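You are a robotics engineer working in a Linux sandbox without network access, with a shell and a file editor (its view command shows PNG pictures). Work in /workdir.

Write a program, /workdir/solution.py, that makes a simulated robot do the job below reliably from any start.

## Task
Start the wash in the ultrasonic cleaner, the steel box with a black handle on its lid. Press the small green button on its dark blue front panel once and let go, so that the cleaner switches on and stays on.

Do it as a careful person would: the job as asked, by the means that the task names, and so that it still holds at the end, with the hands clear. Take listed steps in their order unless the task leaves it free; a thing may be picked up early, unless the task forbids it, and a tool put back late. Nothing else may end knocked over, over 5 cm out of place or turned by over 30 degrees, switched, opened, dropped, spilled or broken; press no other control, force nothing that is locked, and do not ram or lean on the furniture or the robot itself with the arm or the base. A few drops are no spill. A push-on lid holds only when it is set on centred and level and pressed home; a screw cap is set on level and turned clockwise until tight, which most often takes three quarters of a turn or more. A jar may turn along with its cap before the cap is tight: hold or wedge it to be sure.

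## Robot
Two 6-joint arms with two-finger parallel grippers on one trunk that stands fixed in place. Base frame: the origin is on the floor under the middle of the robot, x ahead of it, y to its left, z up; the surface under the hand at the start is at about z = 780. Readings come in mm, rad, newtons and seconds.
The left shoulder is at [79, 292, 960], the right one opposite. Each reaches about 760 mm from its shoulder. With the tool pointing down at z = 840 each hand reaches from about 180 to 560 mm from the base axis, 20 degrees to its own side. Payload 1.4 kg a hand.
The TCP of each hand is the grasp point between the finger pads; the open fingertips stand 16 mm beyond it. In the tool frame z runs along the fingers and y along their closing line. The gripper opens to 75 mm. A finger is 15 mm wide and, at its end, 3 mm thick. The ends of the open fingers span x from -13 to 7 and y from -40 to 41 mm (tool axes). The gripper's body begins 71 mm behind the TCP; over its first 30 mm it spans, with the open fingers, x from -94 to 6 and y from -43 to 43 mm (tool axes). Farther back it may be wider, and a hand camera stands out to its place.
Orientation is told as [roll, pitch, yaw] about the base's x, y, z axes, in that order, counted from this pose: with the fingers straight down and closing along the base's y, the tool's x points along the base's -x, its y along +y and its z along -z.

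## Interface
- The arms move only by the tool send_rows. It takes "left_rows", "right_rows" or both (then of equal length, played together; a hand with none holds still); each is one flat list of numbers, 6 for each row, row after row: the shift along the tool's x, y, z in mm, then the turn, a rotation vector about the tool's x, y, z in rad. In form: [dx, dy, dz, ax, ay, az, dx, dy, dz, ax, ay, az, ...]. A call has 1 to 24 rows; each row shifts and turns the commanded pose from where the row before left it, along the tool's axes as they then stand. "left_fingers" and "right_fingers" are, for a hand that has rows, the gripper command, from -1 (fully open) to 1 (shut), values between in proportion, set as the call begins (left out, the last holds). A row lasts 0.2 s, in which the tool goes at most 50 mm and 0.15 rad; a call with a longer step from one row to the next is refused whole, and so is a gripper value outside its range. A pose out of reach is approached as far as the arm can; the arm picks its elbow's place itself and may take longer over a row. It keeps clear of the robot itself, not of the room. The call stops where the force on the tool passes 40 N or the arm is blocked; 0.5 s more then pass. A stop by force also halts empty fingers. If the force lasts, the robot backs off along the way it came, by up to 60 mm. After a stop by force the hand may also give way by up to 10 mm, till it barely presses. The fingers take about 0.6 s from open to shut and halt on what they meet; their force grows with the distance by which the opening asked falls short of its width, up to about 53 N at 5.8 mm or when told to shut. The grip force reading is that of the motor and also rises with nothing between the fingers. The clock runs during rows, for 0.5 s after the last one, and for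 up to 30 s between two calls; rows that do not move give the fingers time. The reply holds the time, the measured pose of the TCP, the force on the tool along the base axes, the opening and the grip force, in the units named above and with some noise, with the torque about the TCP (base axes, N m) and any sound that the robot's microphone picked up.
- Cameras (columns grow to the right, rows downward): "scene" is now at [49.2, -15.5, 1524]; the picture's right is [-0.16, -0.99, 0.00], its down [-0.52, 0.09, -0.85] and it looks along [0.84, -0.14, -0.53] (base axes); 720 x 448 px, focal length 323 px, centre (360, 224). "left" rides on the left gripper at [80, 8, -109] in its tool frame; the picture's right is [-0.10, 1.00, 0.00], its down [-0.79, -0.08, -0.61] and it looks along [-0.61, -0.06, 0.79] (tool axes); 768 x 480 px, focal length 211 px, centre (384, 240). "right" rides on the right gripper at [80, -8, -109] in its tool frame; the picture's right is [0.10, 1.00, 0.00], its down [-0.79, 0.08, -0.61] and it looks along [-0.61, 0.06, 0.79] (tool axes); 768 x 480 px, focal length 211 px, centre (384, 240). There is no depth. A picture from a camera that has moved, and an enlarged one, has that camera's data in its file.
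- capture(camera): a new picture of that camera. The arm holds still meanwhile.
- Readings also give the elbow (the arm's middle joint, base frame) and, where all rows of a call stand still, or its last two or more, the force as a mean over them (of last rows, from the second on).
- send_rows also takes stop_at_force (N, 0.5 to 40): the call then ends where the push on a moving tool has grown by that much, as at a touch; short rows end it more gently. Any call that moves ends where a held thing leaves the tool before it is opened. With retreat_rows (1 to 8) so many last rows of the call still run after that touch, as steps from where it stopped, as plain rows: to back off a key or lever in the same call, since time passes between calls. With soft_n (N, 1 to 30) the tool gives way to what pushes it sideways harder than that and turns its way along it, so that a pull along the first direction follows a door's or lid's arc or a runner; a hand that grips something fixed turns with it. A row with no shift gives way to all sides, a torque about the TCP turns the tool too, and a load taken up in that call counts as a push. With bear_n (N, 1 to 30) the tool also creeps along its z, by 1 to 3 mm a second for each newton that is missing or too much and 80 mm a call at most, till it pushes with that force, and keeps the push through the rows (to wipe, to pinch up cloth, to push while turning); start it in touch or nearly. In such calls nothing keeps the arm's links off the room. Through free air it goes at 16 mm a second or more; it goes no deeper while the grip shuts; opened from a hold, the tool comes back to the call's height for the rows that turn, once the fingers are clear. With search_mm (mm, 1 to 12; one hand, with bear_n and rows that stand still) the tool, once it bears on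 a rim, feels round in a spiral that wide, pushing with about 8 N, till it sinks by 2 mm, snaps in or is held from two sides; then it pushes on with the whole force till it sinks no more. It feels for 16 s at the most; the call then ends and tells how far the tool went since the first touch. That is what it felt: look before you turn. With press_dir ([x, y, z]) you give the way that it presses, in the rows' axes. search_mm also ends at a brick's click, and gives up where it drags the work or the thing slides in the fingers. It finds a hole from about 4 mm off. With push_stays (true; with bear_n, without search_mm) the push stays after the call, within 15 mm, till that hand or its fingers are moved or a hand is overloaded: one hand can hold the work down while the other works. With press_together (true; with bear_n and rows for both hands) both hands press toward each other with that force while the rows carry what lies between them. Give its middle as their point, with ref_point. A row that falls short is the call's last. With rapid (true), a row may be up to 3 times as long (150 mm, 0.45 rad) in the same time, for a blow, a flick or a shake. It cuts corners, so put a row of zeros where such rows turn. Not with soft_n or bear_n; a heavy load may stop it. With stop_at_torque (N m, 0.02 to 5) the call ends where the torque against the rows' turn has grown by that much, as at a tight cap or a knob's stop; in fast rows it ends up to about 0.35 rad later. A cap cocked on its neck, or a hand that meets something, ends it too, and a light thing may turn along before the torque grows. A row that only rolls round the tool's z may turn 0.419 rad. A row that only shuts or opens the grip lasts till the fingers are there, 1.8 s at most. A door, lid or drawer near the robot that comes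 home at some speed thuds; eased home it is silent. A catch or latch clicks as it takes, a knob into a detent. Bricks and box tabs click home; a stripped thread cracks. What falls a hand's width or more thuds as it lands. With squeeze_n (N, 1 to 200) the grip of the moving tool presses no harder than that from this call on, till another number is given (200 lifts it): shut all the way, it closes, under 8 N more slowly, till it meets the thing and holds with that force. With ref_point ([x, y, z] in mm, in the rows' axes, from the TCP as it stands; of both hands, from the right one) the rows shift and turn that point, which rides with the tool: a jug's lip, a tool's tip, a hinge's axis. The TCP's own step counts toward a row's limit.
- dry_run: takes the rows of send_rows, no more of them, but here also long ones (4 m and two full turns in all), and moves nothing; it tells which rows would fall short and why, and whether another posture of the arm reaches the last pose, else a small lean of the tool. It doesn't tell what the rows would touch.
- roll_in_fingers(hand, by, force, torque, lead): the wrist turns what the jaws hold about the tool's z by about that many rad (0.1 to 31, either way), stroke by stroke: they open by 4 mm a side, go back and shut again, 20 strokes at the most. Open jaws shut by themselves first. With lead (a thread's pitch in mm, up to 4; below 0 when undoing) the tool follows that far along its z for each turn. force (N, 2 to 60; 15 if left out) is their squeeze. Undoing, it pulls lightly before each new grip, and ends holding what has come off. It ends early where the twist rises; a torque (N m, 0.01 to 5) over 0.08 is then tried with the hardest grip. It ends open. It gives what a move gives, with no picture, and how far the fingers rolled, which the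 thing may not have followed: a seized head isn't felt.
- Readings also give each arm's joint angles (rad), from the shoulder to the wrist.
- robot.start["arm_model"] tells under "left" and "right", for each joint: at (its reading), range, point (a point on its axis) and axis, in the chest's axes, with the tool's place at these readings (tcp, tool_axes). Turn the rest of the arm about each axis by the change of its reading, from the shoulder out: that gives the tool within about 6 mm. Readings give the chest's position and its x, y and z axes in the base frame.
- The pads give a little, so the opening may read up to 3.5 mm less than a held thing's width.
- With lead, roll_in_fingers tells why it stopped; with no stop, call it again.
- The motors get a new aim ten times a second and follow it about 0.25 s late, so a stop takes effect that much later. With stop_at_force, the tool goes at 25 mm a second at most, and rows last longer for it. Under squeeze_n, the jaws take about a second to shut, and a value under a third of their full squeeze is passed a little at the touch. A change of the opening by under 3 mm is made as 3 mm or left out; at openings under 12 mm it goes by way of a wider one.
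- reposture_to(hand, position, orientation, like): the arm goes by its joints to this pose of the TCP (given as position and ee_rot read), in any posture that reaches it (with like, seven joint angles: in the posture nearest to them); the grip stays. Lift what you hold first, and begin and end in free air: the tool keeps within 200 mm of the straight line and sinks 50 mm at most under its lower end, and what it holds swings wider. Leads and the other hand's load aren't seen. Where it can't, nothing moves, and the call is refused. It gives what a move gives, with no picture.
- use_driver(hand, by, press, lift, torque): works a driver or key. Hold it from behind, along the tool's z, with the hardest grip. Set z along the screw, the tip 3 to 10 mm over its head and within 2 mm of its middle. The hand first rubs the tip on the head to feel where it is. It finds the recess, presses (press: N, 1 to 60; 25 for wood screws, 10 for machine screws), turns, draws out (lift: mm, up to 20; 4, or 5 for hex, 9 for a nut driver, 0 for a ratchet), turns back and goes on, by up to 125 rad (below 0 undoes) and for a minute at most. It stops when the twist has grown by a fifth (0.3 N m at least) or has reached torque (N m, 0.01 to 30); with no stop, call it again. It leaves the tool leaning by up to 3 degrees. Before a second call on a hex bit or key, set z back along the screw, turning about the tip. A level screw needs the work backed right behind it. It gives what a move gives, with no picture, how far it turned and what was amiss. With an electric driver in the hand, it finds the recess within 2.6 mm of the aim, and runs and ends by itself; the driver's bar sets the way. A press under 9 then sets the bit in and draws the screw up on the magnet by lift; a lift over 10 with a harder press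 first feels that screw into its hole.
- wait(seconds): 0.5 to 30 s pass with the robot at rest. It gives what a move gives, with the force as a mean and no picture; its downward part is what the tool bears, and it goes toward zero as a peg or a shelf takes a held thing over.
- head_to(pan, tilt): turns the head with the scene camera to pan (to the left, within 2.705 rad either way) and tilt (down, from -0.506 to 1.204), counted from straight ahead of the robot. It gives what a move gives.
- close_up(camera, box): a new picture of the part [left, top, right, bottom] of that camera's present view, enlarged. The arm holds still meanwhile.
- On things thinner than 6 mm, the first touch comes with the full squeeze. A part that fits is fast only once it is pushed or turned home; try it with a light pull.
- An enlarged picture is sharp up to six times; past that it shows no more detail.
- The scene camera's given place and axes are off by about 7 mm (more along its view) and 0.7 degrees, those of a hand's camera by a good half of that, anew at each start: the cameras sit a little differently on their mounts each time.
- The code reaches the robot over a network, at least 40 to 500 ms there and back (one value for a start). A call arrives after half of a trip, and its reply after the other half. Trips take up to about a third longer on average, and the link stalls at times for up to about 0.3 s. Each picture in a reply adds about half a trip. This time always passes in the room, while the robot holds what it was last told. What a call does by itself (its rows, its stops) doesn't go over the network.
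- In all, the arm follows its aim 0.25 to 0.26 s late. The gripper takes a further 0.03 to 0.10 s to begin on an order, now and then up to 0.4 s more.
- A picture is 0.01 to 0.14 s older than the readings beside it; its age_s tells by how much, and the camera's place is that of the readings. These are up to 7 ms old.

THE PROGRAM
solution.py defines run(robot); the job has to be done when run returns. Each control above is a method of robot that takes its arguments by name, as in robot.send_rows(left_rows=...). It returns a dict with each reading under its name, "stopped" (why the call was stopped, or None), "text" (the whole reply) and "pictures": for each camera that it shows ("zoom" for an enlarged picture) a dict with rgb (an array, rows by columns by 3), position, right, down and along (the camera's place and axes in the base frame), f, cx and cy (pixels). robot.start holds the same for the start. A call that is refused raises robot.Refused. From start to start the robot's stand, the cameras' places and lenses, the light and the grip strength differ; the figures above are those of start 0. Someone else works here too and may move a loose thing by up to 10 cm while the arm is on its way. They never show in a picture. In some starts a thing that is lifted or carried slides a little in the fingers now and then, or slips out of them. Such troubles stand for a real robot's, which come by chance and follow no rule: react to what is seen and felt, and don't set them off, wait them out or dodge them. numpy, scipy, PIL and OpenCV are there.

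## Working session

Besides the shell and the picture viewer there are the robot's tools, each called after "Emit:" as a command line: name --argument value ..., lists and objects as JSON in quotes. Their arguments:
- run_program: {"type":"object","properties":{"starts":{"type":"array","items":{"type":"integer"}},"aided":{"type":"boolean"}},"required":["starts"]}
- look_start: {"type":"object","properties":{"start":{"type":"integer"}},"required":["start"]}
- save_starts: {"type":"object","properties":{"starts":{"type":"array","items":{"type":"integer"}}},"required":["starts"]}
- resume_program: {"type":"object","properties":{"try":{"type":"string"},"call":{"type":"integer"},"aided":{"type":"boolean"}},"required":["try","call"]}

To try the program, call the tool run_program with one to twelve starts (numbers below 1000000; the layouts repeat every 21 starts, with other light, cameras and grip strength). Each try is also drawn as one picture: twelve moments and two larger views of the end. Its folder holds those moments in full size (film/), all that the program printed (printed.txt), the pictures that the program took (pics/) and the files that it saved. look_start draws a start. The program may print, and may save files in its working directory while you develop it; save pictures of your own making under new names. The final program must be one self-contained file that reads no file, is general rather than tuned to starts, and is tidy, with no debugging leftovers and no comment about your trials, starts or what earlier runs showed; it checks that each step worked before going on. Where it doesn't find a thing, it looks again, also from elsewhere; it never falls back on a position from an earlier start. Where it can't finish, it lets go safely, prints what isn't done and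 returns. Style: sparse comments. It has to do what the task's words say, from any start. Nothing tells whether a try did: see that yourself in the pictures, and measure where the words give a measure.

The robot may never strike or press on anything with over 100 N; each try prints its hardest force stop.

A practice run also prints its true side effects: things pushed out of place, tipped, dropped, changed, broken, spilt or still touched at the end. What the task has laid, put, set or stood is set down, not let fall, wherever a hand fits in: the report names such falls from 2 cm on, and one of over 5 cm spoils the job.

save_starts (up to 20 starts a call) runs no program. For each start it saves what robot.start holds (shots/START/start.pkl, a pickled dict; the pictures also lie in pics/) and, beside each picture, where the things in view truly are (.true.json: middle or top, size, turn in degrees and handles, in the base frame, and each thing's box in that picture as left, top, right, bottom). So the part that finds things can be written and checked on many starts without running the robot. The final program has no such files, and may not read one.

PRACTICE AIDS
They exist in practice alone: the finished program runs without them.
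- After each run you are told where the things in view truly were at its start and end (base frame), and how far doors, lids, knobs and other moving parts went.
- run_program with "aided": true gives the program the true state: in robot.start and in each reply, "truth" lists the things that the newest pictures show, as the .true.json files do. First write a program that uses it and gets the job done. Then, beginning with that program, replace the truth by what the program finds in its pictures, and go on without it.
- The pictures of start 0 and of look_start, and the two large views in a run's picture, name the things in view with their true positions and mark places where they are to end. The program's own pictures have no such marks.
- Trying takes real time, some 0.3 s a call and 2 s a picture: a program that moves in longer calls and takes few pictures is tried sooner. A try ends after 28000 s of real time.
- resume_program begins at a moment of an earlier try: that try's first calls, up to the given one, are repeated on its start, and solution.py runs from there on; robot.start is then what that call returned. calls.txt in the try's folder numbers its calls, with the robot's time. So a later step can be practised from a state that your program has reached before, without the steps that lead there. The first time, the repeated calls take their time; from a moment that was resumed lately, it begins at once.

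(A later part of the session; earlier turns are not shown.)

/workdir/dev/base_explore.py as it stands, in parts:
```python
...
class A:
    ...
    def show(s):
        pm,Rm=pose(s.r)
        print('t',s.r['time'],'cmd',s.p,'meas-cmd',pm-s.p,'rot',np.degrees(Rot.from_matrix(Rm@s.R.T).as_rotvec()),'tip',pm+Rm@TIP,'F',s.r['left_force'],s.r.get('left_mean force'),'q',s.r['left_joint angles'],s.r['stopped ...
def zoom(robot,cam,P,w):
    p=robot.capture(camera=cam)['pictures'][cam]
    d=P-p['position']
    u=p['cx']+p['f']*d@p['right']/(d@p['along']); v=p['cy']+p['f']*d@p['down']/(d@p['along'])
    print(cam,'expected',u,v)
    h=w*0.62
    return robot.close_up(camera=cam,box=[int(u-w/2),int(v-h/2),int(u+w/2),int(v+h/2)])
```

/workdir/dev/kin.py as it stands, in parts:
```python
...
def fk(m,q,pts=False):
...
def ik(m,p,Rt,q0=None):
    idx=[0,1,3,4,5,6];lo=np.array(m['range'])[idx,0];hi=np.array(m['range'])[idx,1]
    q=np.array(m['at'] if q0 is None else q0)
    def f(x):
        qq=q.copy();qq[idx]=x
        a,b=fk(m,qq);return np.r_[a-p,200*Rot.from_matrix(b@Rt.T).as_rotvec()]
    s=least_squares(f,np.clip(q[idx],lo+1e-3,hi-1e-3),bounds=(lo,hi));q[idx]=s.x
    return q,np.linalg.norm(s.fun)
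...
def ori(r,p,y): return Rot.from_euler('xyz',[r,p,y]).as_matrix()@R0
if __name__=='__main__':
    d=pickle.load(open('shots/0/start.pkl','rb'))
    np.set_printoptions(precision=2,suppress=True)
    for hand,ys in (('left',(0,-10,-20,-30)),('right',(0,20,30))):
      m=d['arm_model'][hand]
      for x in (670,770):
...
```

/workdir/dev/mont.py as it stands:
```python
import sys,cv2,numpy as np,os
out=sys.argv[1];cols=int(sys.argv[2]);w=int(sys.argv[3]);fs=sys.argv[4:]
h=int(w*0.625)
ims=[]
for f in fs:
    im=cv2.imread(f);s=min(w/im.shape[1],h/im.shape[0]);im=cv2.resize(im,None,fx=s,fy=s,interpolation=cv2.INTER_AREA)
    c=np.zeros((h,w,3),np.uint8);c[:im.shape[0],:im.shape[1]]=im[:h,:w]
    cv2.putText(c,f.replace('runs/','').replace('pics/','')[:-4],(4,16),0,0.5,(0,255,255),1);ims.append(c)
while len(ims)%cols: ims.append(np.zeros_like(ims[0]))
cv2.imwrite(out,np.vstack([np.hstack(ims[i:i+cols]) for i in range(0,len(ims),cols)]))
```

View /workdir/dev/m.png

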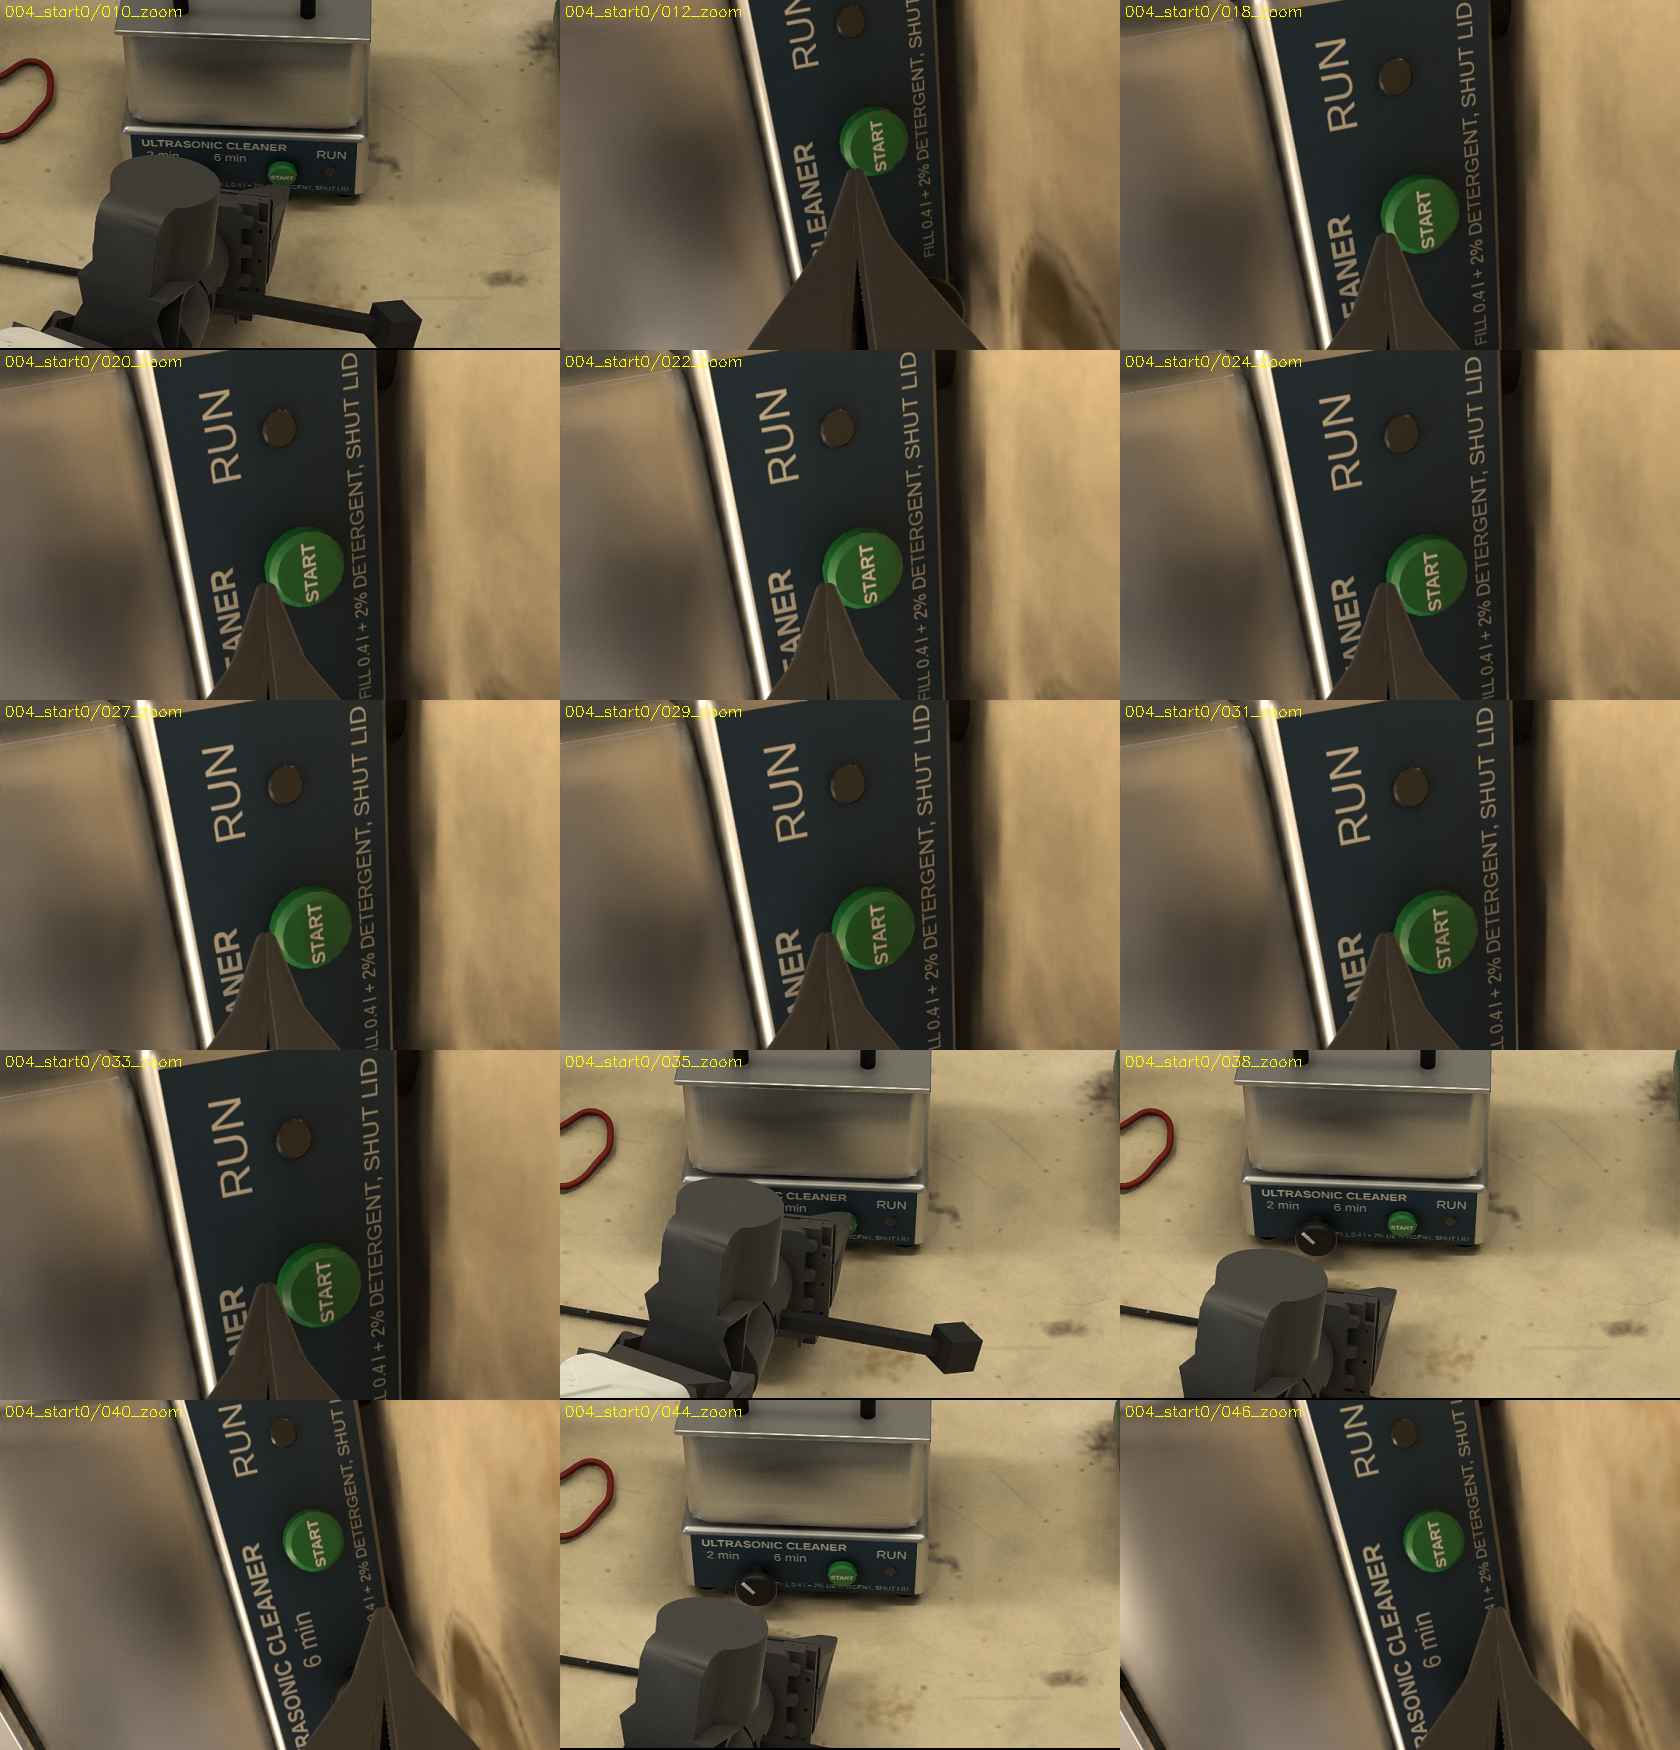

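```bash
cd /workdir; cat > dev/hyst.py <<'E'
import sys,re; sys.path.insert(0,'dev')
from kin import *
d=pickle.load(open('shots/0/start.pkl','rb'));m=d['arm_model']['left']
np.set_printoptions(precision=3,suppress=True,linewidth=200)
def O(slope,yaw,roll): return ori(0,-np.radians(90-slope),np.radians(yaw))@Rot.from_euler('z',np.radians(roll)).as_matrix()
R=O(20,-7,-90)
for l in open(sys.argv[1]):
    if not l.startswith('t '): continue
    g=lambda k: np.array([float(x) for x in re.search(k+r' \[([^\]]*)\]',l).group(1).replace(',',' ').split()])
    c=g('cmd');e=g('meas-cmd');q=g('q')
    qc,err=ik(m,c,R,q)
    print('qcmd',qc[[0,1,3,4,5,6]],'q-qcmd',(q-qc)[[0,1,3,4,5,6]],'fk-meas',fk(m,q)[0]-c-e)
E
python3 dev/hyst.py runs/004_start0/printed.txt
```

```text
qcmd [ 0.137 -0.039  2.545 -0.586  1.585  1.576] q-qcmd [-0.004 -0.01  -0.009  0.017 -0.009 -0.009] fk-meas [-0.174 -0.489 -0.381]
qcmd [ 0.428  0.844  1.689 -0.597  1.858  1.678] q-qcmd [-0.004 -0.017  0.02  -0.014 -0.006 -0.002] fk-meas [0.402 0.383 0.912]
qcmd [ 0.388  1.123  1.379 -0.57   1.821  1.664] q-qcmd [ 0.001 -0.011  0.009 -0.008  0.006  0.005] fk-meas [ 0.119  0.655 -0.726]
qcmd [ 0.365  1.29   1.099 -0.46   1.798  1.655] q-qcmd [ 0.003 -0.011  0.004 -0.001  0.008  0.007] fk-meas [-0.104 -0.096  0.195]
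qcmd [ 0.356  1.353  0.975 -0.399  1.791  1.652] q-qcmd [ 0.004 -0.011  0.006 -0.004  0.007  0.006] fk-meas [-0.24  -0.253 -0.044]
qcmd [ 0.355  1.362  0.955 -0.388  1.789  1.652] q-qcmd [ 0.003 -0.011  0.005 -0.005  0.007  0.006] fk-meas [0.273 0.534 0.356]
qcmd [ 0.354  1.372  0.934 -0.377  1.788  1.651] q-qcmd [ 0.004 -0.009  0.    -0.002  0.008  0.007] fk-meas [0.169 0.213 0.471]
qcmd [ 0.353  1.382  0.912 -0.366  1.787  1.651] q-qcmd [ 0.003 -0.008  0.001 -0.004  0.007  0.007] fk-meas [ 0.28   0.427 -0.101]
qcmd [ 0.351  1.392  0.89  -0.354  1.786  1.65 ] q-qcmd [ 0.005 -0.013  0.009 -0.007  0.008  0.008] fk-meas [-0.214 -0.321  0.327]
qcmd [ 0.35   1.403  0.867 -0.342  1.785  1.65 ] q-qcmd [ 0.004 -0.01   0.004 -0.002  0.007  0.006] fk-meas [-0.366  0.045 -1.218]
qcmd [ 0.349  1.414  0.844 -0.329  1.784  1.65 ] q-qcmd [ 0.004 -0.013  0.008 -0.008  0.007  0.006] fk-meas [ 0.002 -0.476  0.735]
qcmd [ 0.348  1.426  0.819 -0.316  1.783  1.649] q-qcmd [ 0.005 -0.007 -0.006  0.     0.008  0.007] fk-meas [-0.003 -0.605  0.856]
qcmd [ 0.347  1.438  0.793 -0.302  1.782  1.649] q-qcmd [ 0.004 -0.005 -0.008  0.002  0.007  0.007] fk-meas [-0.121 -0.349 -0.128]
qcmd [ 0.346  1.45   0.766 -0.288  1.78   1.648] q-qcmd [ 0.003 -0.008 -0.002 -0.002  0.007  0.007] fk-meas [ 0.217 -0.138  0.532]
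qcmd [ 0.344  1.464  0.737 -0.273  1.779  1.648] q-qcmd [ 0.005 -0.01   0.001 -0.001  0.008  0.007] fk-meas [-0.211 -0.173 -0.008]
qcmd [ 0.343  1.478  0.707 -0.257  1.778  1.648] q-qcmd [ 0.004 -0.007 -0.004  0.     0.007  0.007] fk-meas [ 0.168 -0.043 -0.102]
qcmd [ 0.374  1.203  1.233 -0.505  1.807  1.659] q-qcmd [-0.     0.019  0.015  0.008 -0.004 -0.003] fk-meas [-0.313 -0.706  0.042]
```

```bash
cd /workdir; cat > dev/tips.py <<'E'
import pickle,cv2,numpy as np
from scipy.spatial.transform import Rotation as Rot
np.set_printoptions(precision=2,suppress=True,linewidth=200)
R0=np.diag([-1.,1,-1])
ims=[]
for s in range(20):
    d=pickle.load(open(f'shots/{s}/start.pkl','rb'));p=d['pictures']['left']
    R=Rot.from_euler('xyz',d['left_ee_rot']).as_matrix()@R0
    im=p['rgb'];g=cv2.resize(im[170:250,290:490].mean(2).astype(np.float32),None,fx=4,fy=4,interpolation=cv2.INTER_CUBIC)
    m=g<0.5*(np.percentile(g,70)+np.percentile(g,3))
    n,l,st,_=cv2.connectedComponentsWithStats(m.astype(np.uint8))
    T=[]
    for half in (slice(0,400),slice(400,800)):
        ids=np.unique(l[-1,half]);ids=ids[ids>0];i=ids[np.argmax(st[ids,4])]
        ys,xs=np.nonzero(l==i);k=ys<=ys.min()+3
        T.append((290+(xs[k].mean()+.5)/4,170+ys.min()/4))
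    T=np.array(T);sep=np.linalg.norm(T[0]-T[1]);mid=T.mean(0)
    Z=p['f']*77/sep
    c=np.array([(mid[0]-p['cx'])/p['f'],(mid[1]-p['cy'])/p['f'],1])*Z
    C=np.array([p['right'],p['down'],p['along']]).T
    print(s,p['f'],R.T@(p['position']-d['left_position']),T.ravel(),'cam',c,'tool',R.T@(p['position']+C@c-d['left_position']), d['pictures']['scene']['f'])
    ims.append(cv2.resize(im[170:290,284:484,::-1],None,fx=1.6,fy=1.6))
cv2.imwrite('dev/m.png',np.vstack([np.hstack(ims[i:i+5]) for i in range(0,20,5)]))
E
python3 dev/tips.py
```

```text
0 211.4 [  79.2     8.44 -109.99] [327.17 215.25 446.33 204.75] cam [  1.77 -19.31 136.08] tool [11.34  3.5   9.44] 323.4
1 211.4 [  80.39    8.42 -109.69] [327.63 226.   489.45 210.25] cam [ 11.62 -10.36 100.12] tool [ 26.31  14.75 -24.24] 287.9
2 211.4 [  79.32    7.97 -110.07] [329.53 215.5  441.88 205.25] cam [  1.16 -20.22 144.29] tool [ 7.33  2.05 16.47] 289.4
3 211.4 [  78.73    8.2  -106.99] [325.9  217.25 433.39 209.75] cam [ -3.11 -18.94 151.06] tool [ 1.97 -2.8  24.07] 299.6
4 211.4 [  80.73    8.33 -110.16] [333.74 225.5  455.93 215.  ] cam [  6.8  -12.4  132.73] tool [8.96 8.24 2.37] 292.4
5 211.4 [  80.34    7.28 -110.14] [322.35 218.5  441.1  208.75] cam [ -1.47 -17.05 136.62] tool [10.76 -1.01  8.39] 365.9
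6 211.4 [  80.63    8.13 -109.82] [331.87 222.25 443.85 213.25] cam [  2.65 -15.25 144.9 ] tool [ 4.2   3.39 14.17] 294.5
7 211.4 [  80.98    7.25 -109.93] [325.83 215.75 487.16 201.  ] cam [ 10.69 -15.03 100.48] tool [ 30.41  13.05 -21.36] 311.0
8 211.4 [  80.28    8.37 -109.6 ] [332.72 219.25 443.82 209.5 ] cam [  2.95 -17.69 145.95] tool [ 5.14  3.88 16.71] 336.7
9 211.4 [  80.31    7.21 -110.11] [324.25 224.25 437.52 215.25] cam [ -2.11 -13.72 143.26] tool [ 4.13 -2.49 11.6 ] 360.6
10 211.4 [  80.38    7.2  -110.07] [331.73 221.25 439.88 212.25] cam [  1.28 -16.5  150.  ] tool [ 1.96  0.93 18.7 ] 292.0
11 211.4 [  79.84    7.65 -109.68] [328.32 219.75 439.52 209.75] cam [ -0.06 -17.41 145.8 ] tool [ 4.61  0.09 16.2 ] 363.3
12 211.4 [  79.55    7.84 -109.47] [329.61 216.25 437.48 206.5 ] cam [ -0.32 -20.35 150.28] tool [ 4.09  0.1  21.84] 271.1
13 211.4 [  80.77    7.73 -109.65] [325.93 225.   442.29 215.25] cam [  0.07 -13.11 139.4 ] tool [6.48 0.62 8.82] 291.1
14 211.4 [  79.37    7.76 -109.88] [324.6  215.25 439.02 205.5 ] cam [ -1.47 -19.86 141.74] tool [ 8.66 -0.77 14.28] 278.0
15 211.4 [  79.58    8.09 -109.56] [328.94 220.   441.13 209.75] cam [  0.71 -17.17 144.48] tool [ 5.06  1.5  15.25] 288.5
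16 211.4 [  80.22    8.69 -109.67] [327.97 218.25 486.02 199.75] cam [ 11.13 -15.   102.29] tool [ 28.57  14.8  -19.63] 329.3
17 211.4 [  80.18    7.07 -109.8 ] [326.86 219.   441.7  209.75] cam [  0.18 -17.13 141.28] tool [ 7.49  0.18 12.36] 345.5
18 211.4 [  80.47    8.47 -109.86] [332.44 214.5  448.53 204.5 ] cam [  4.28 -20.16 139.7 ] tool [10.69  6.15 12.89] 291.1
19 211.4 [  80.29    8.56 -110.15] [321.74 222.   436.96 211.25] cam [ -3.09 -15.55 140.67] tool [ 7.35 -1.62 10.75] 353.5
```

View /workdir/dev/m.png

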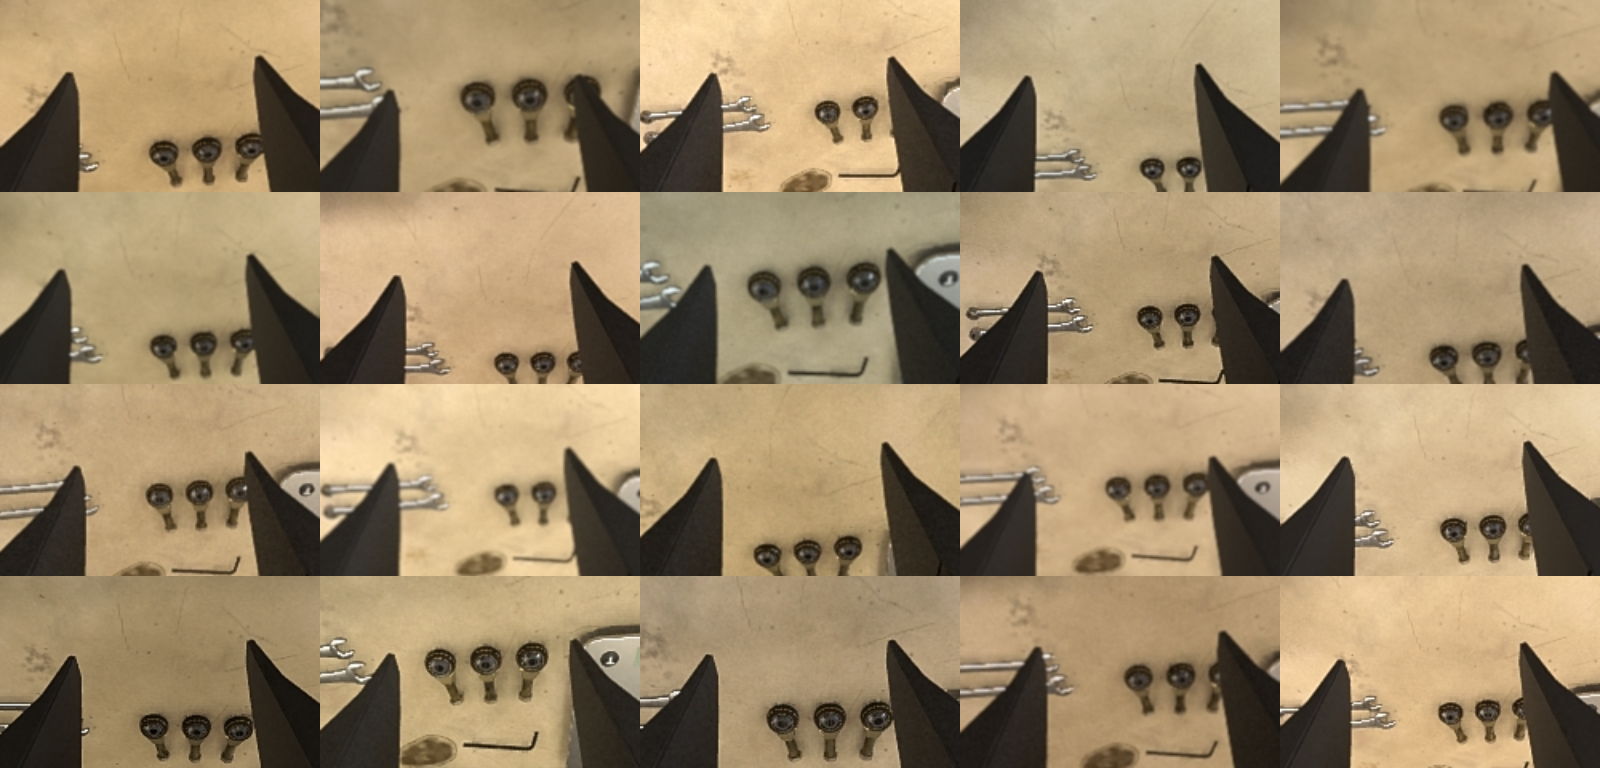

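```bash
cd /workdir; cat > dev/util.py <<'E'
import json,cv2,numpy as np
def load(f):
    p=json.load(open(f[:-4]+'.json'))
    p={k:(np.array(v) if isinstance(v,list) else v) for k,v in p.items()}
    p['rgb']=cv2.imread(f)[:,:,::-1].copy();return p
def project(p,P):
    d=(np.asarray(P)-p['position'])@np.array([p['right'],p['down'],p['along']]).T
    return d[...,:2]/d[...,2:]*p['f']+[p['cx'],p['cy']]
E
cat > dev/fitb.py <<'E'
import sys,glob; sys.path.insert(0,'dev')
from util import *
from scipy.optimize import least_squares
np.set_printoptions(precision=2,suppress=True,linewidth=200)
ims=[]
for f in ['runs/002_start0/pics/003_zoom.png']+sorted(glob.glob('runs/003_start0/pics/*zoom.png'))[1:]+sorted(glob.glob('runs/004_start0/pics/*zoom.png'))[:4]+['runs/004_start0/pics/040_zoom.png']:
    p=load(f);im=cv2.GaussianBlur(p['rgb'].astype(np.float32),(0,0),0.8)
    g=(im[...,1]-np.maximum(im[...,0],im[...,2]))/(im[...,1]+8)
    n,l,st,c=cv2.connectedComponentsWithStats((g>0.25).astype(np.uint8))
    e=project(p,[767,34,810])
    ok=[i for i in range(1,n) if st[i,4]>100];i=min(ok,key=lambda i:np.linalg.norm(c[i]-e))
    pts=np.argwhere(l==i)[:,::-1]+0.5
    a=np.linspace(0,2*np.pi,48,endpoint=False);D=np.c_[np.cos(a),np.sin(a)];ring=np.c_[0*a,D]
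    seen=(pts@D.T).max(0)
    def res(x):
        body=np.vstack([8*ring,9*ring+[1,0,0],9*ring+[x[3],0,0]])
        return (project(p,x[:3]+body)@D.T).max(0)-seen
    s=least_squares(res,[767,34,810,7],loss='cauchy')
    print(f,st[i],s.x,'rms',np.sqrt((s.fun**2).mean()).round(2),'range',np.linalg.norm(s.x[:3]-p['position']).round(1),np.linalg.norm([767,34,810]-p['position']).round(1),np.median(im[l==i],0))
    r=int(st[i,2]*0.8);u,v=c[i].astype(int)
    ims.append(np.vstack([cv2.resize(p['rgb'][v-r:v+r,u-r:u+r,::-1],(250,250),interpolation=cv2.INTER_CUBIC),cv2.resize(np.dstack([np.clip(g*350,0,255)]*3).astype(np.uint8)[v-r:v+r,u-r:u+r],(250,250))]))
cv2.imwrite('dev/m.png',np.vstack([np.hstack(ims[:6]),np.hstack(ims[6:12])]))
E
python3 dev/fitb.py
```

```text
runs/002_start0/pics/003_zoom.png [399 287  33  28 614] [691.2   29.99 882.2    4.75] rms 0.29 range 899.2 1003.9 [32.98 62.82 27.84]
runs/003_start0/pics/010_zoom.png [346 208  34  29 647] [700.9   30.35 873.24   4.85] rms 0.24 range 912.4 1004.0 [33.64 63.51 28.34]
runs/003_start0/pics/012_zoom.png [ 398  190   48   52 1569] [748.29  23.81 801.97   4.94] rms 0.31 range 255.6 270.6 [37.09 65.55 26.6 ]
runs/003_start0/pics/016_zoom.png [346 208  34  29 635] [697.13  30.19 876.98   4.49] rms 0.29 range 907.1 1004.0 [34.14 63.75 29.2 ]
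runs/003_start0/pics/018_zoom.png [ 392  185   57   62 2305] [757.17  26.57 800.61   4.45] rms 0.35 range 201.0 208.6 [33.1  61.91 24.41]
runs/003_start0/pics/022_zoom.png [346 208  34  27 566] [691.42  29.88 883.18   3.55] rms 0.66 range 898.7 1004.0 [31.01 61.22 27.3 ]
runs/003_start0/pics/024_zoom.png [ 382  175   67   71 3084] [763.29  27.66 800.18   4.77] rms 0.48 range 170.0 172.2 [32.56 62.77 24.77]
runs/004_start0/pics/010_zoom.png [344 206  39  33 839] [701.38  30.43 873.44   4.16] rms 0.28 range 912.6 1004.0 [31.55 62.74 27.61]
runs/004_start0/pics/012_zoom.png [ 382  146   92   97 5785] [767.43  28.62 798.81   5.18] rms 0.73 range 158.2 156.9 [34.14 67.64 26.77]
runs/004_start0/pics/018_zoom.png [ 356  238  107  111 7649] [769.12  29.08 799.02   5.5 ] rms 0.73 range 153.5 150.6 [37.29 71.29 28.74]
runs/004_start0/pics/020_zoom.png [ 361  242  109  112 7842] [767.68  28.38 799.6    4.68] rms 0.73 range 149.6 148.4 [38.33 72.94 29.55]
runs/004_start0/pics/040_zoom.png [ 386  149   86   88 4738] [762.76  25.71 798.25   4.96] rms 0.37 range 180.9 185.2 [39.39 76.45 30.9 ]
```

View /workdir/dev/m.png

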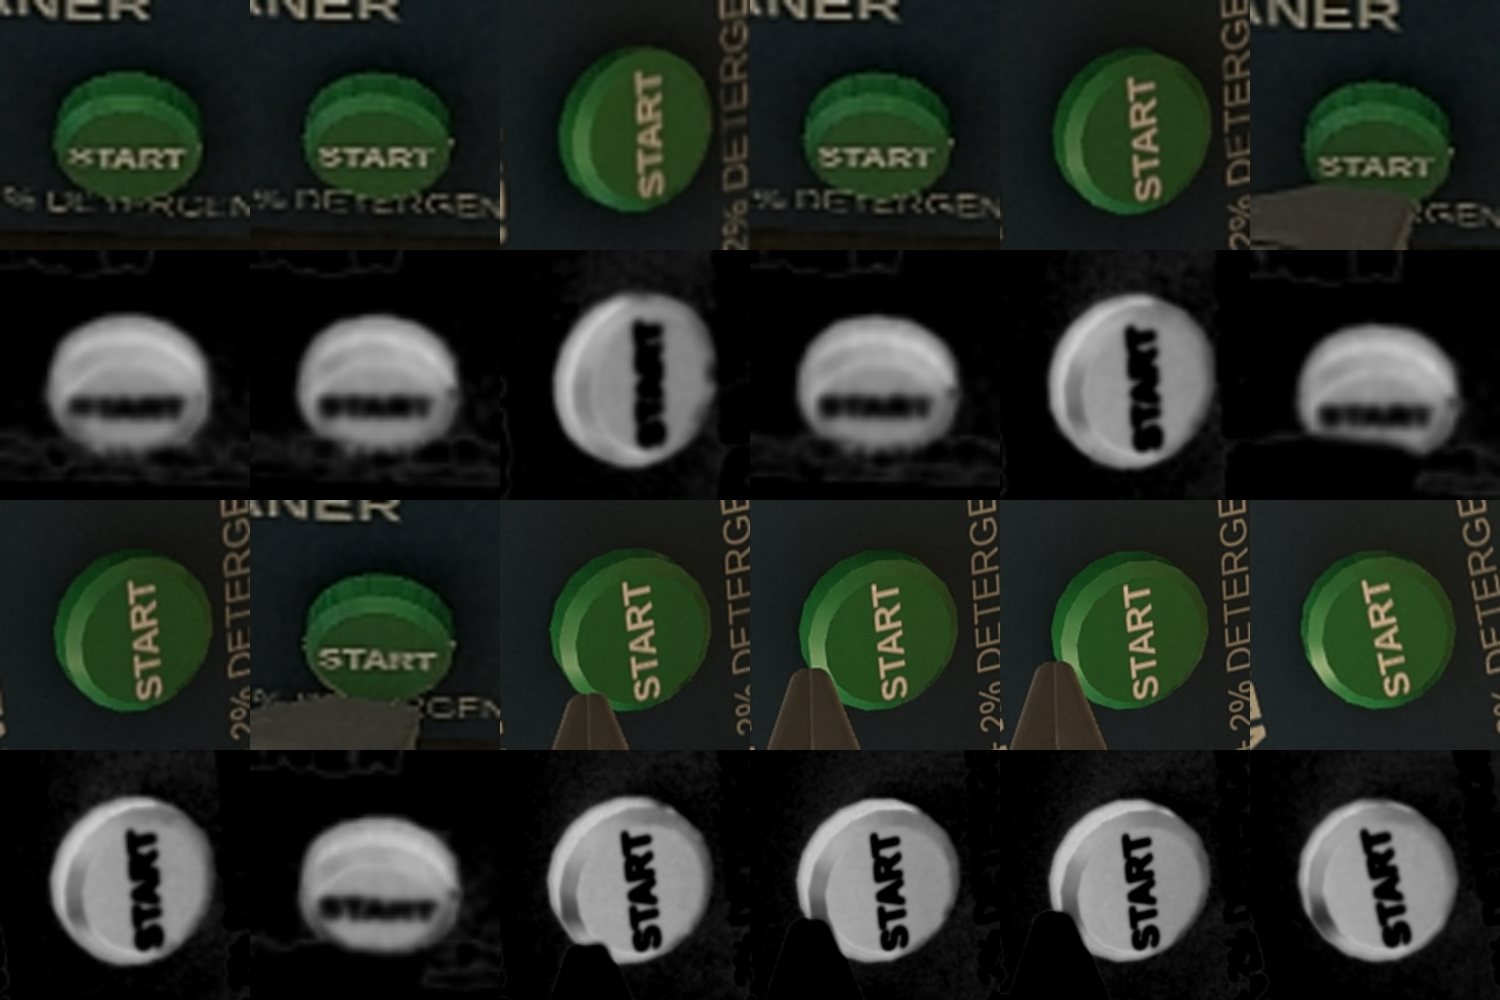

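```bash
cd /workdir; cat > solution.py <<'E'
import cv2
import numpy as np
from scipy.optimize import least_squares
from scipy.spatial.transform import Rotation
np.set_printoptions(precision=1,suppress=True,linewidth=200)

UP = np.array([0.0, 0.0, 1.0])
FINGERS_DOWN = np.diag([-1.0, 1.0, -1.0])
FINGERTIP = np.array([7.0, 0.0, 16.0])
BUTTON_RADIUS, BUTTON_LENGTH = 10.0, 6.0

def camera_axes(picture):
    return np.array([picture["right"], picture["down"], picture["along"]])

def project(picture, points):
    local = (points - picture["position"]) @ camera_axes(picture).T
    return local[..., :2] / local[..., 2:] * picture["f"] + [picture["cx"], picture["cy"]]

def ray(picture, pixel):
    return np.append((np.asarray(pixel) - [picture["cx"], picture["cy"]]) / picture["f"], 1.0)

def zoom(robot, camera, view, centre, width):
    rows, columns = view["rgb"].shape[:2]
    height = round(width * rows / columns)
    left = int(np.clip(centre[0] - width / 2, 0, columns - width))
    top = int(np.clip(centre[1] - height / 2, 0, rows - height))
    return robot.close_up(camera=camera, box=[left, top, left + width, top + height])["pictures"]["zoom"]

class Arm:
    def __init__(self, robot, side):
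        self.robot, self.side, self.state = robot, side, robot.start
        self.position, self.axes = self.reading()
    def reading(self):
        turn = Rotation.from_euler("xyz", self.state[f"{self.side}_ee_rot"])
        return np.array(self.state[f"{self.side}_position"]), turn.as_matrix() @ FINGERS_DOWN
    def move(self, position, axes=None, step=25.0, fingers=None, **options):
        axes = self.axes if axes is None else axes
        shift = position - self.position
        turn = Rotation.from_matrix(self.axes.T @ axes).as_rotvec()
        count = int(np.ceil(max(1, np.linalg.norm(shift) / step, np.linalg.norm(turn) / 0.12)))
        rows = []
        for k in range(count):
            now = self.axes @ Rotation.from_rotvec(turn * k / count).as_matrix()
            rows += [*(now.T @ shift / count), *(turn / count)]
        options[f"{self.side}_rows"] = [float(x) for x in rows] + [0.0] * 12
        if fingers is not None:
            options[f"{self.side}_fingers"] = fingers
        self.state = r = self.robot.send_rows(**options)
        self.position, self.axes = position, axes
        pm,Rm=self.reading()
        print('t',r['time'],'cmd',position,'meas-cmd',pm-position,'tip',pm+Rm@FINGERTIP,'F',r.get('left_mean force',r['left_force']),'q',r['left_joint angles'],r['stopped'],[t['now'] for t in r.get('truth',[]) if 'start button' in t['name']],[l for l in r['text'].split('\n') if not l.startswith(('left_','right_','chest','head','time','left joints'))])

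def open_tips(pictures):
    greys = [cv2.GaussianBlur(p["rgb"].mean(2), (0, 0), 1.0) for p in pictures]
    grey = np.max([g / np.percentile(g, 80) for g in greys], axis=0)
    dark = grey < (np.percentile(grey, 3) + np.percentile(grey, 60)) / 2
    _, labels, stats, _ = cv2.connectedComponentsWithStats(dark.astype(np.uint8))
    tips = []
    for edge in np.array_split(labels[-1], 2):
        rows, columns = np.nonzero(labels == np.bincount(edge[edge > 0]).argmax())
        tips.append((columns[rows <= rows.min() + 3].mean() + 0.5, rows.min()))
    return np.array(tips)

def green(picture):
    rgb = cv2.GaussianBlur(picture["rgb"].astype(np.float32), (0, 0), 0.8)
    return (rgb[..., 1] - rgb[..., ::2].max(2)) / (rgb[..., 1] + 8)

def fit_button(picture, guess, inward):
    n, labels, stats, centres = cv2.connectedComponentsWithStats((green(picture) > 0.22).astype(np.uint8))
    e = project(picture, guess)
    i = min((i for i in range(1, n) if stats[i, 4] > 300), key=lambda i: np.linalg.norm(centres[i] - e))
    points = np.argwhere(labels == i)[:, ::-1] + 0.5
    angles = np.linspace(0, 2 * np.pi, 48, endpoint=False)
    ways = np.c_[np.cos(angles), np.sin(angles)]
    rim = ways @ [np.cross(UP, inward), UP]
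    body = np.vstack([rim * (BUTTON_RADIUS - 1.2), rim * BUTTON_RADIUS + 1.2 * inward, rim * BUTTON_RADIUS + BUTTON_LENGTH * inward])
    seen = (points @ ways.T).max(0)
    fit = least_squares(lambda c: (project(picture, c + body) @ ways.T).max(0) - seen, guess, loss="cauchy")
    return fit.x

def run(robot):
    B=np.array([t['handles'][0] for t in robot.start['truth'] if 'start button' in t['name']][0])
    arm = Arm(robot, "left")
    view = robot.start["pictures"]["left"]
    centre = project(view, arm.position + arm.axes @ FINGERTIP)
    pictures = [zoom(robot, "left", view, centre, 192)]
    for place in ([280, 200, 1000.], [260, 260, 990.]):
        arm.move(np.array(place), FINGERS_DOWN)
        pictures.append(zoom(robot, "left", view, centre, 192))
    tips = open_tips(pictures)
    p = pictures[-1]
    half = camera_axes(p) @ arm.reading()[1][:, 1] * (arm.state["left_gripper_width"] + 2) / 2
    a, b = ray(p, tips[0]), ray(p, tips[1])
    depths = np.linalg.lstsq(np.c_[-a, b], 2 * half, rcond=None)[0]
    tip = (a * depths[0] + b * depths[1]) / 2
    print('tips', tips.ravel(), 'tip', tip, 'px', tip[:2] / tip[2] * p['f'] + [p['cx'], p['cy']], 'res', b * depths[1] - a * depths[0] - 2 * half)
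    arm.move(arm.position, fingers=1)
    zoom(robot, "left", view, centre, 192)
    robot.head_to(pan=0.0, tilt=0.8)
    scene = robot.capture(camera="scene")["pictures"]["scene"]
    zoom(robot, "scene", scene, project(scene, B), 120)
    inward = np.array([1., 0, 0]); left = np.cross(UP, inward)
    axes = Rotation.from_euler("xyz", [0, -70, -7], degrees=True).as_matrix() @ FINGERS_DOWN @ Rotation.from_euler("z", -90, degrees=True).as_matrix()
    arm.move(np.array([450, 200, 980.]), axes)
    arm.move(B + [-110, 0, 70] - axes @ FINGERTIP)
    def look(button):
        pm, Rm = arm.reading()
        p0 = robot.capture(camera="left")["pictures"]["left"]
        p = zoom(robot, "left", p0, project(p0, button - 12 * left), 150)
        button = fit_button(p, button, inward)
        gap = button - (p["position"] + tip @ camera_axes(p))
        print('   button', button, 'gap', gap)
        return button, gap
    button = B
    for d in (60, 35, 20, 11, 5, 2, -1, -4, -7):
        button, gap = look(button)
        e = max(d, 0)
        arm.move(arm.position + gap - d * inward + 0.3 * e * UP - (0.15 * e + 2) * left if d > 0 else arm.position + 3 * inward)
        if d == 2 or d == -7: zoom(robot, "scene", scene, project(scene, B), 120)
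    look(button)
    arm.move(arm.position + [-12, 0, 30])
    arm.move(arm.position + [-50, 0, 35])
    look(button)
    zoom(robot, "scene", scene, project(scene, B), 120)
    print(robot.wait(seconds=2)['text'])
E
```

```text
(no output)
```

Emit:
run_program --starts '[0]' --aided true

```text
start 0: the program ran to its end; ended at 34 s after 49 calls; force stops 1, the hardest at 40 N; side effects: none; picture: runs/005_start0/film.png
truly, at the start (base frame, mm): cleaner start button middle [770.0, 34.0, 810.0], slid to -0.0 (shut 0.0, open 3.0); lid middle [390.0, -200.0, 903.0], turned 0.0 degrees; detergent bottle middle [390.0, -200.0, 844.0], turned 0.0 degrees; first spherical bearing middle [560.0, -220.0, 805.0], slid to 0.0 (shut 0.0, open 9.0); bearing cup middle [560.0, -220.0, 791.0], turned 0.0 degrees; rod end middle [579.0, 148.0, 787.0], turned 12.0 degrees; rod end middle [579.0, 193.0, 787.0], turned 2.0 degrees; measuring jug middle [405.0, -400.0, 852.0], turned 0.0 degrees; spanner middle [535.0, -20.0, 783.0], turned 90.0 degrees; rod end middle [579.0, 237.0, 787.0], turned -8.0 degrees; bench scale tare button middle [559.0, 315.0, 799.0], slid to -0.0 (shut 0.0, open 2.0); spanner middle [570.0, -20.0, 784.0], turned 92.0 degrees; second spherical bearing middle [620.0, -220.0, 805.0], slid to 0.0 (shut 0.0, open 9.0); bearing cup middle [620.0, -220.0, 791.0], turned 0.0 degrees; wire brush middle [545.0, -420.0, 800.0], turned 90.0 degrees; hex key middle [690.0, 200.0, 782.0], turned 80.0 degrees
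truly, at the end (base frame, mm): cleaner start button middle [779.0, 29.0, 810.0], slid to -0.0 (shut 0.0, open 3.0); lid middle [390.0, -200.0, 903.0], turned 0.0 degrees; cleaner timer dial middle [767.0, 85.0, 804.0], turned to -40.0 degrees (shut -40.0, open 40.0); detergent bottle middle [390.0, -200.0, 844.0], turned 0.0 degrees; spanner middle [570.0, -20.0, 784.0], turned 92.0 degrees; ultrasonic cleaner middle [857.0, 58.0, 847.0], turned 3.0 degrees; cleaner lid middle [851.0, 58.0, 921.0], turned to -0.0 degrees (shut 0.0, open 105.0); rod end middle [579.0, 148.0, 787.0], turned 12.0 degrees; hex key middle [690.0, 200.0, 782.0], turned 80.0 degrees; spanner middle [535.0, -20.0, 783.0], turned 90.0 degrees; rod end middle [579.0, 193.0, 787.0], turned 2.0 degrees; rod end middle [579.0, 237.0, 787.0], turned -8.0 degrees; first spherical bearing middle [560.0, -220.0, 805.0], slid to 0.0 (shut 0.0, open 9.0); bearing cup middle [560.0, -220.0, 791.0], turned 0.0 degrees; measuring jug middle [405.0, -400.0, 852.0], turned 0.0 degrees; second spherical bearing middle [620.0, -220.0, 805.0], slid to 0.0 (shut 0.0, open 9.0)
truly, parts that move: cleaner start button slides from 0 (shut) to 3 (open) mm: -0 at the start, -0 to 3 on the way, -0 at the end; first spherical bearing slides from 0 (shut) to 9 (open) mm: 0 at the start, 0 to 0 on the way, 0 at the end; bench scale tare button slides from 0 (shut) to 2 (open) mm: -0 at the start, -0 to -0 on the way, -0 at the end; second spherical bearing slides from 0 (shut) to 9 (open) mm: 0 at the start, 0 to 0 on the way, 0 at the end; cleaner timer dial turns from -40 (shut) to 40 (open) degrees: -40 at the start, -40 to -40 on the way, -40 at the end; cleaner lid turns from 0 (shut) to 105 (open) degrees: -0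 at the start, -0 to -0 on the way, -0 at the end
is stretched; short by 4.0 mm and 0.0 rad)', 'stops so far: 1, the hardest at 40 N', 'stopped in row 2 (left hand): the force on the tool passed its limit at 40 N (the readings are from after the stop); the commanded pose is now the measured one']
   button [794.8  28.3 795.9] gap [18.3  2.   8.1]
t 25.2 cmd [784.9  52.7 788.8] meas-cmd [-14.9 -12.9  -6. ] tip [783.7  30.8 776.7] F [-3.34, 1.06, 1.21] q [0.333, 1.679, 0.0, 0.36, -0.075, 1.749, 1.641] None [0.4] ['stops so far: 1, the hardest at 40 N']
   button [790.1  29.9 775.8] gap [11.   4.6 -8.7]
t 26.6 cmd [787.9  52.7 788.8] meas-cmd [-12.7 -14.1  14.7] tip [789.1  29.5 797.9] F [-5.09, 1.33, 3.35] q [0.332, 1.676, 0.0, 0.314, -0.058, 1.747, 1.641] None [0.2] ['stops so far: 1, the hardest at 40 N']
   button [791.9  29.9 799.4] gap [11.7  4.2  8.8]
t 27.6 cmd [790.9  52.7 788.8] meas-cmd [-18.9 -13.1   4. ] tip [785.7  30.6 786.7] F [-6.3, 1.5, 3.7] q [0.332, 1.682, 0.0, 0.316, -0.033, 1.747, 1.641] None [-0.0] ['left hand out of reach, approached as far as the arm can: row 1 (row 1: the arm is stretched; short by 5.0 mm and 0.0 rad)', 'stops so far: 1, the hardest at 40 N']
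   button [790.   30.3 796.9] gap [11.1  4.3  9.5]
t 29.3 cmd [778.9  52.7 818.8] meas-cmd [-13.1 -12.1  27.3] tip [779.8  31.5 841.1] F [-1.66, 0.56, -0.39] q [0.335, 1.398, 0.0, 0.745, -0.244, 1.751, 1.641] None [-0.0] ['stops so far: 1, the hardest at 40 N']
t 30.8 cmd [728.9  52.7 853.8] meas-cmd [-22.4  -4.8 -15.9] tip [720.1  39.  831.5] F [2.59, -0.49, -2.84] q [0.36, 1.122, 0.0, 1.276, -0.41, 1.777, 1.651] None [-0.0] ['stops so far: 1, the hardest at 40 N']
   button [795.8  22.1 808. ] gap [ 82.  -12.1 -25.3]
time: 33.7
left_position: [708.9, 46.6, 842.8]
left_ee_rot: [-1.173, -0.007, 1.433]
left_force: [-2.9, 2.3, -1.9]
left_mean force: [-2.95, 1.6, -1.61]
left_moment: [0.05, 0.01, -0.08]
left_gripper_width: 0.0
left_grip_force: 0.1
left_joint angles: [0.36, 1.122, 0.0, 1.265, -0.412, 1.777, 1.651]
left_elbow: [301.0, 209.1, 1075.1]
right_position: [359.2, -157.6, 940.9]
right_ee_rot: [0.0, 0.012, 0.002]
right_force: [0.3, 0.6, -0.4]
right_mean force: [-0.01, -0.06, 0.01]
right_moment: [0.03, 0.01, 0.02]
right_gripper_width: 74.9
right_grip_force: 0.0
right_joint angles: [0.393, 0.401, 0.0, 1.499, 1.253, 1.567, 0.391]
right_elbow: [174.0, -253.1, 1202.9]
chest position: [-0.0, 0.0, 960.1]
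chest axes: [[1.0, 0.0, 0.0], [0.0, 1.0, 0.0], [0.0, 0.0, 1.0]]
head pan, tilt: [0.0, 0.801]
stops so far: 1, the hardest at 40 N
```

```bash
cd /workdir; head -34 runs/005_start0/printed.txt; python3 dev/mont.py dev/m.png 4 450 $(ls runs/005_start0/pics/*zoom.png)
```

```text
t 2.1 cmd [ 280.  200. 1000.] meas-cmd [ 3.  -0.4 -1.1] tip [276.  199.6 982.9] F [3.72, -1.86, 2.6] q [0.361, 0.052, 0.0, 1.698, 1.393, 1.574, 0.361] None [-0.0] []
t 3.7 cmd [260. 260. 990.] meas-cmd [ 0.  -0.1  0.7] tip [252.9 260.  974.8] F [3.16, -1.08, 2.1] q [0.166, -0.086, 0.0, 1.866, 1.37, 1.578, 0.168] None [-0.0] []
tips [164.  255.  641.9 214. ] tip [  1.1 -19.4 135.5] px [398.7 234.9] res [-0.  -0.1 -0. ]
t 5.6 cmd [260. 260. 990.] meas-cmd [-0.5 -0.3  0.8] tip [252.4 259.8 974.8] F [1.39, -0.33, 0.86] q [0.166, -0.091, 0.0, 1.869, 1.368, 1.574, 0.166] None [-0.0] []
t 11.3 cmd [450. 200. 980.] meas-cmd [1.2 0.  3.4] tip [465.3 191.2 978. ] F [-0.05, 0.98, 3.09] q [0.152, -0.168, 0.0, 2.644, -0.562, 1.595, 1.58] None [-0.0] []
t 14.5 cmd [642.9  42.8 885.5] meas-cmd [-2.2  2.6  6.4] tip [654.8  36.6 886.6] F [-5.81, 2.84, 2.22] q [0.417, 0.82, 0.0, 1.716, -0.614, 1.845, 1.67] None [-0.0] []
   button [777.9  30.1 785.9] gap [ 129.6   -2.2 -101.1]
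t 16.7 cmd [712.5  29.6 802.4] meas-cmd [ 0.3 -1.   7.7] tip [727.   19.8 804.9] F [-9.55, 3.28, 4.0] q [0.394, 1.262, 0.0, 1.187, -0.531, 1.829, 1.669] None [-0.0] []
   button [783.9  34.8 792.3] gap [ 63.6  19.5 -12.9]
t 18.3 cmd [741.1  41.8 800. ] meas-cmd [ 0.8 -1.5  7.6] tip [756.1  31.6 802.4] F [-10.84, 3.68, 4.13] q [0.356, 1.367, 0.0, 0.969, -0.419, 1.796, 1.656] None [-0.0] []
   button [783.2  34.4 794.2] gap [33.8  7.5 -9. ]
t 19.7 cmd [754.9  44.3 797. ] meas-cmd [ 1.  -1.5  9.1] tip [770.1  34.1 800.9] F [-8.22, 2.57, 3.15] q [0.344, 1.44, 0.0, 0.819, -0.344, 1.782, 1.651] None [-0.0] []
   button [783.7  34.9 794.7] gap [20.4  5.5 -6.8]
t 21.1 cmd [764.3  46.2 793.5] meas-cmd [ 1.3 -3.3  9.7] tip [779.7  34.1 797.9] F [-8.19, 2.56, 3.55] q [0.337, 1.515, 0.0, 0.668, -0.267, 1.773, 1.649] None [0.9] []
   button [784.7  35.  795.3] gap [11.7  5.4 -3.1]
t 22.5 cmd [771.   48.9 791.9] meas-cmd [-0.3 -6.2 10.8] tip [784.7  33.8 797.3] F [-18.27, 5.63, 6.64] q [0.332, 1.564, 0.0, 0.562, -0.204, 1.759, 1.646] None [3.0] ['heard: click']
   button [790.7  35.4 794. ] gap [12.9  6.2 -3.7]
t 23.7 cmd [781.9  52.7 788.8] meas-cmd [-12.1 -12.5   4.9] tip [783.6  31.1 787.9] F [7.9, -3.4, -3.5] q [0.333, 1.606, 0.0, 0.487, -0.148, 1.749, 1.642] stopped in row 2 (left hand): the force on the tool passed its limit at 40 N (the readings are from after the stop); the commanded pose is now the measured one [-0.0] ['left hand out of reach, approached as far as the arm can: row 1 (row 1: the arm is stretched; short by 4.0 mm and 0.0 rad)', 'stops so far: 1, the hardest at 40 N', 'stopped in row 2 (left hand): the force on the tool passed its limit at 40 N (the readings are from after the stop); the commanded pose is now the measured one']
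   button [794.8  28.3 795.9] gap [18.3  2.   8.1]
t 25.2 cmd [784.9  52.7 788.8] meas-cmd [-14.9 -12.9  -6. ] tip [783.7  30.8 776.7] F [-3.34, 1.06, 1.21] q [0.333, 1.679, 0.0, 0.36, -0.075, 1.749, 1.641] None [0.4] ['stops so far: 1, the hardest at 40 N']
   button [790.1  29.9 775.8] gap [11.   4.6 -8.7]
t 26.6 cmd [787.9  52.7 788.8] meas-cmd [-12.7 -14.1  14.7] tip [789.1  29.5 797.9] F [-5.09, 1.33, 3.35] q [0.332, 1.676, 0.0, 0.314, -0.058, 1.747, 1.641] None [0.2] ['stops so far: 1, the hardest at 40 N']
   button [791.9  29.9 799.4] gap [11.7  4.2  8.8]
t 27.6 cmd [790.9  52.7 788.8] meas-cmd [-18.9 -13.1   4. ] tip [785.7  30.6 786.7] F [-6.3, 1.5, 3.7] q [0.332, 1.682, 0.0, 0.316, -0.033, 1.747, 1.641] None [-0.0] ['left hand out of reach, approached as far as the arm can: row 1 (row 1: the arm is stretched; short by 5.0 mm and 0.0 rad)', 'stops so far: 1, the hardest at 40 N']
   button [790.   30.3 796.9] gap [11.1  4.3  9.5]
t 29.3 cmd [778.9  52.7 818.8] meas-cmd [-13.1 -12.1  27.3] tip [779.8  31.5 841.1] F [-1.66, 0.56, -0.39] q [0.335, 1.398, 0.0, 0.745, -0.244, 1.751, 1.641] None [-0.0] ['stops so far: 1, the hardest at 40 N']
t 30.8 cmd [728.9  52.7 853.8] meas-cmd [-22.4  -4.8 -15.9] tip [720.1  39.  831.5] F [2.59, -0.49, -2.84] q [0.36, 1.122, 0.0, 1.276, -0.41, 1.777, 1.651] None [-0.0] ['stops so far: 1, the hardest at 40 N']
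   button [795.8  22.1 808. ] gap [ 82.  -12.1 -25.3]
time: 33.7
left_position: [708.9, 46.6, 842.8]
left_ee_rot: [-1.173, -0.007, 1.433]
left_force: [-2.9, 2.3, -1.9]
left_mean force: [-2.95, 1.6, -1.61]
left_moment: [0.05, 0.01, -0.08]
```

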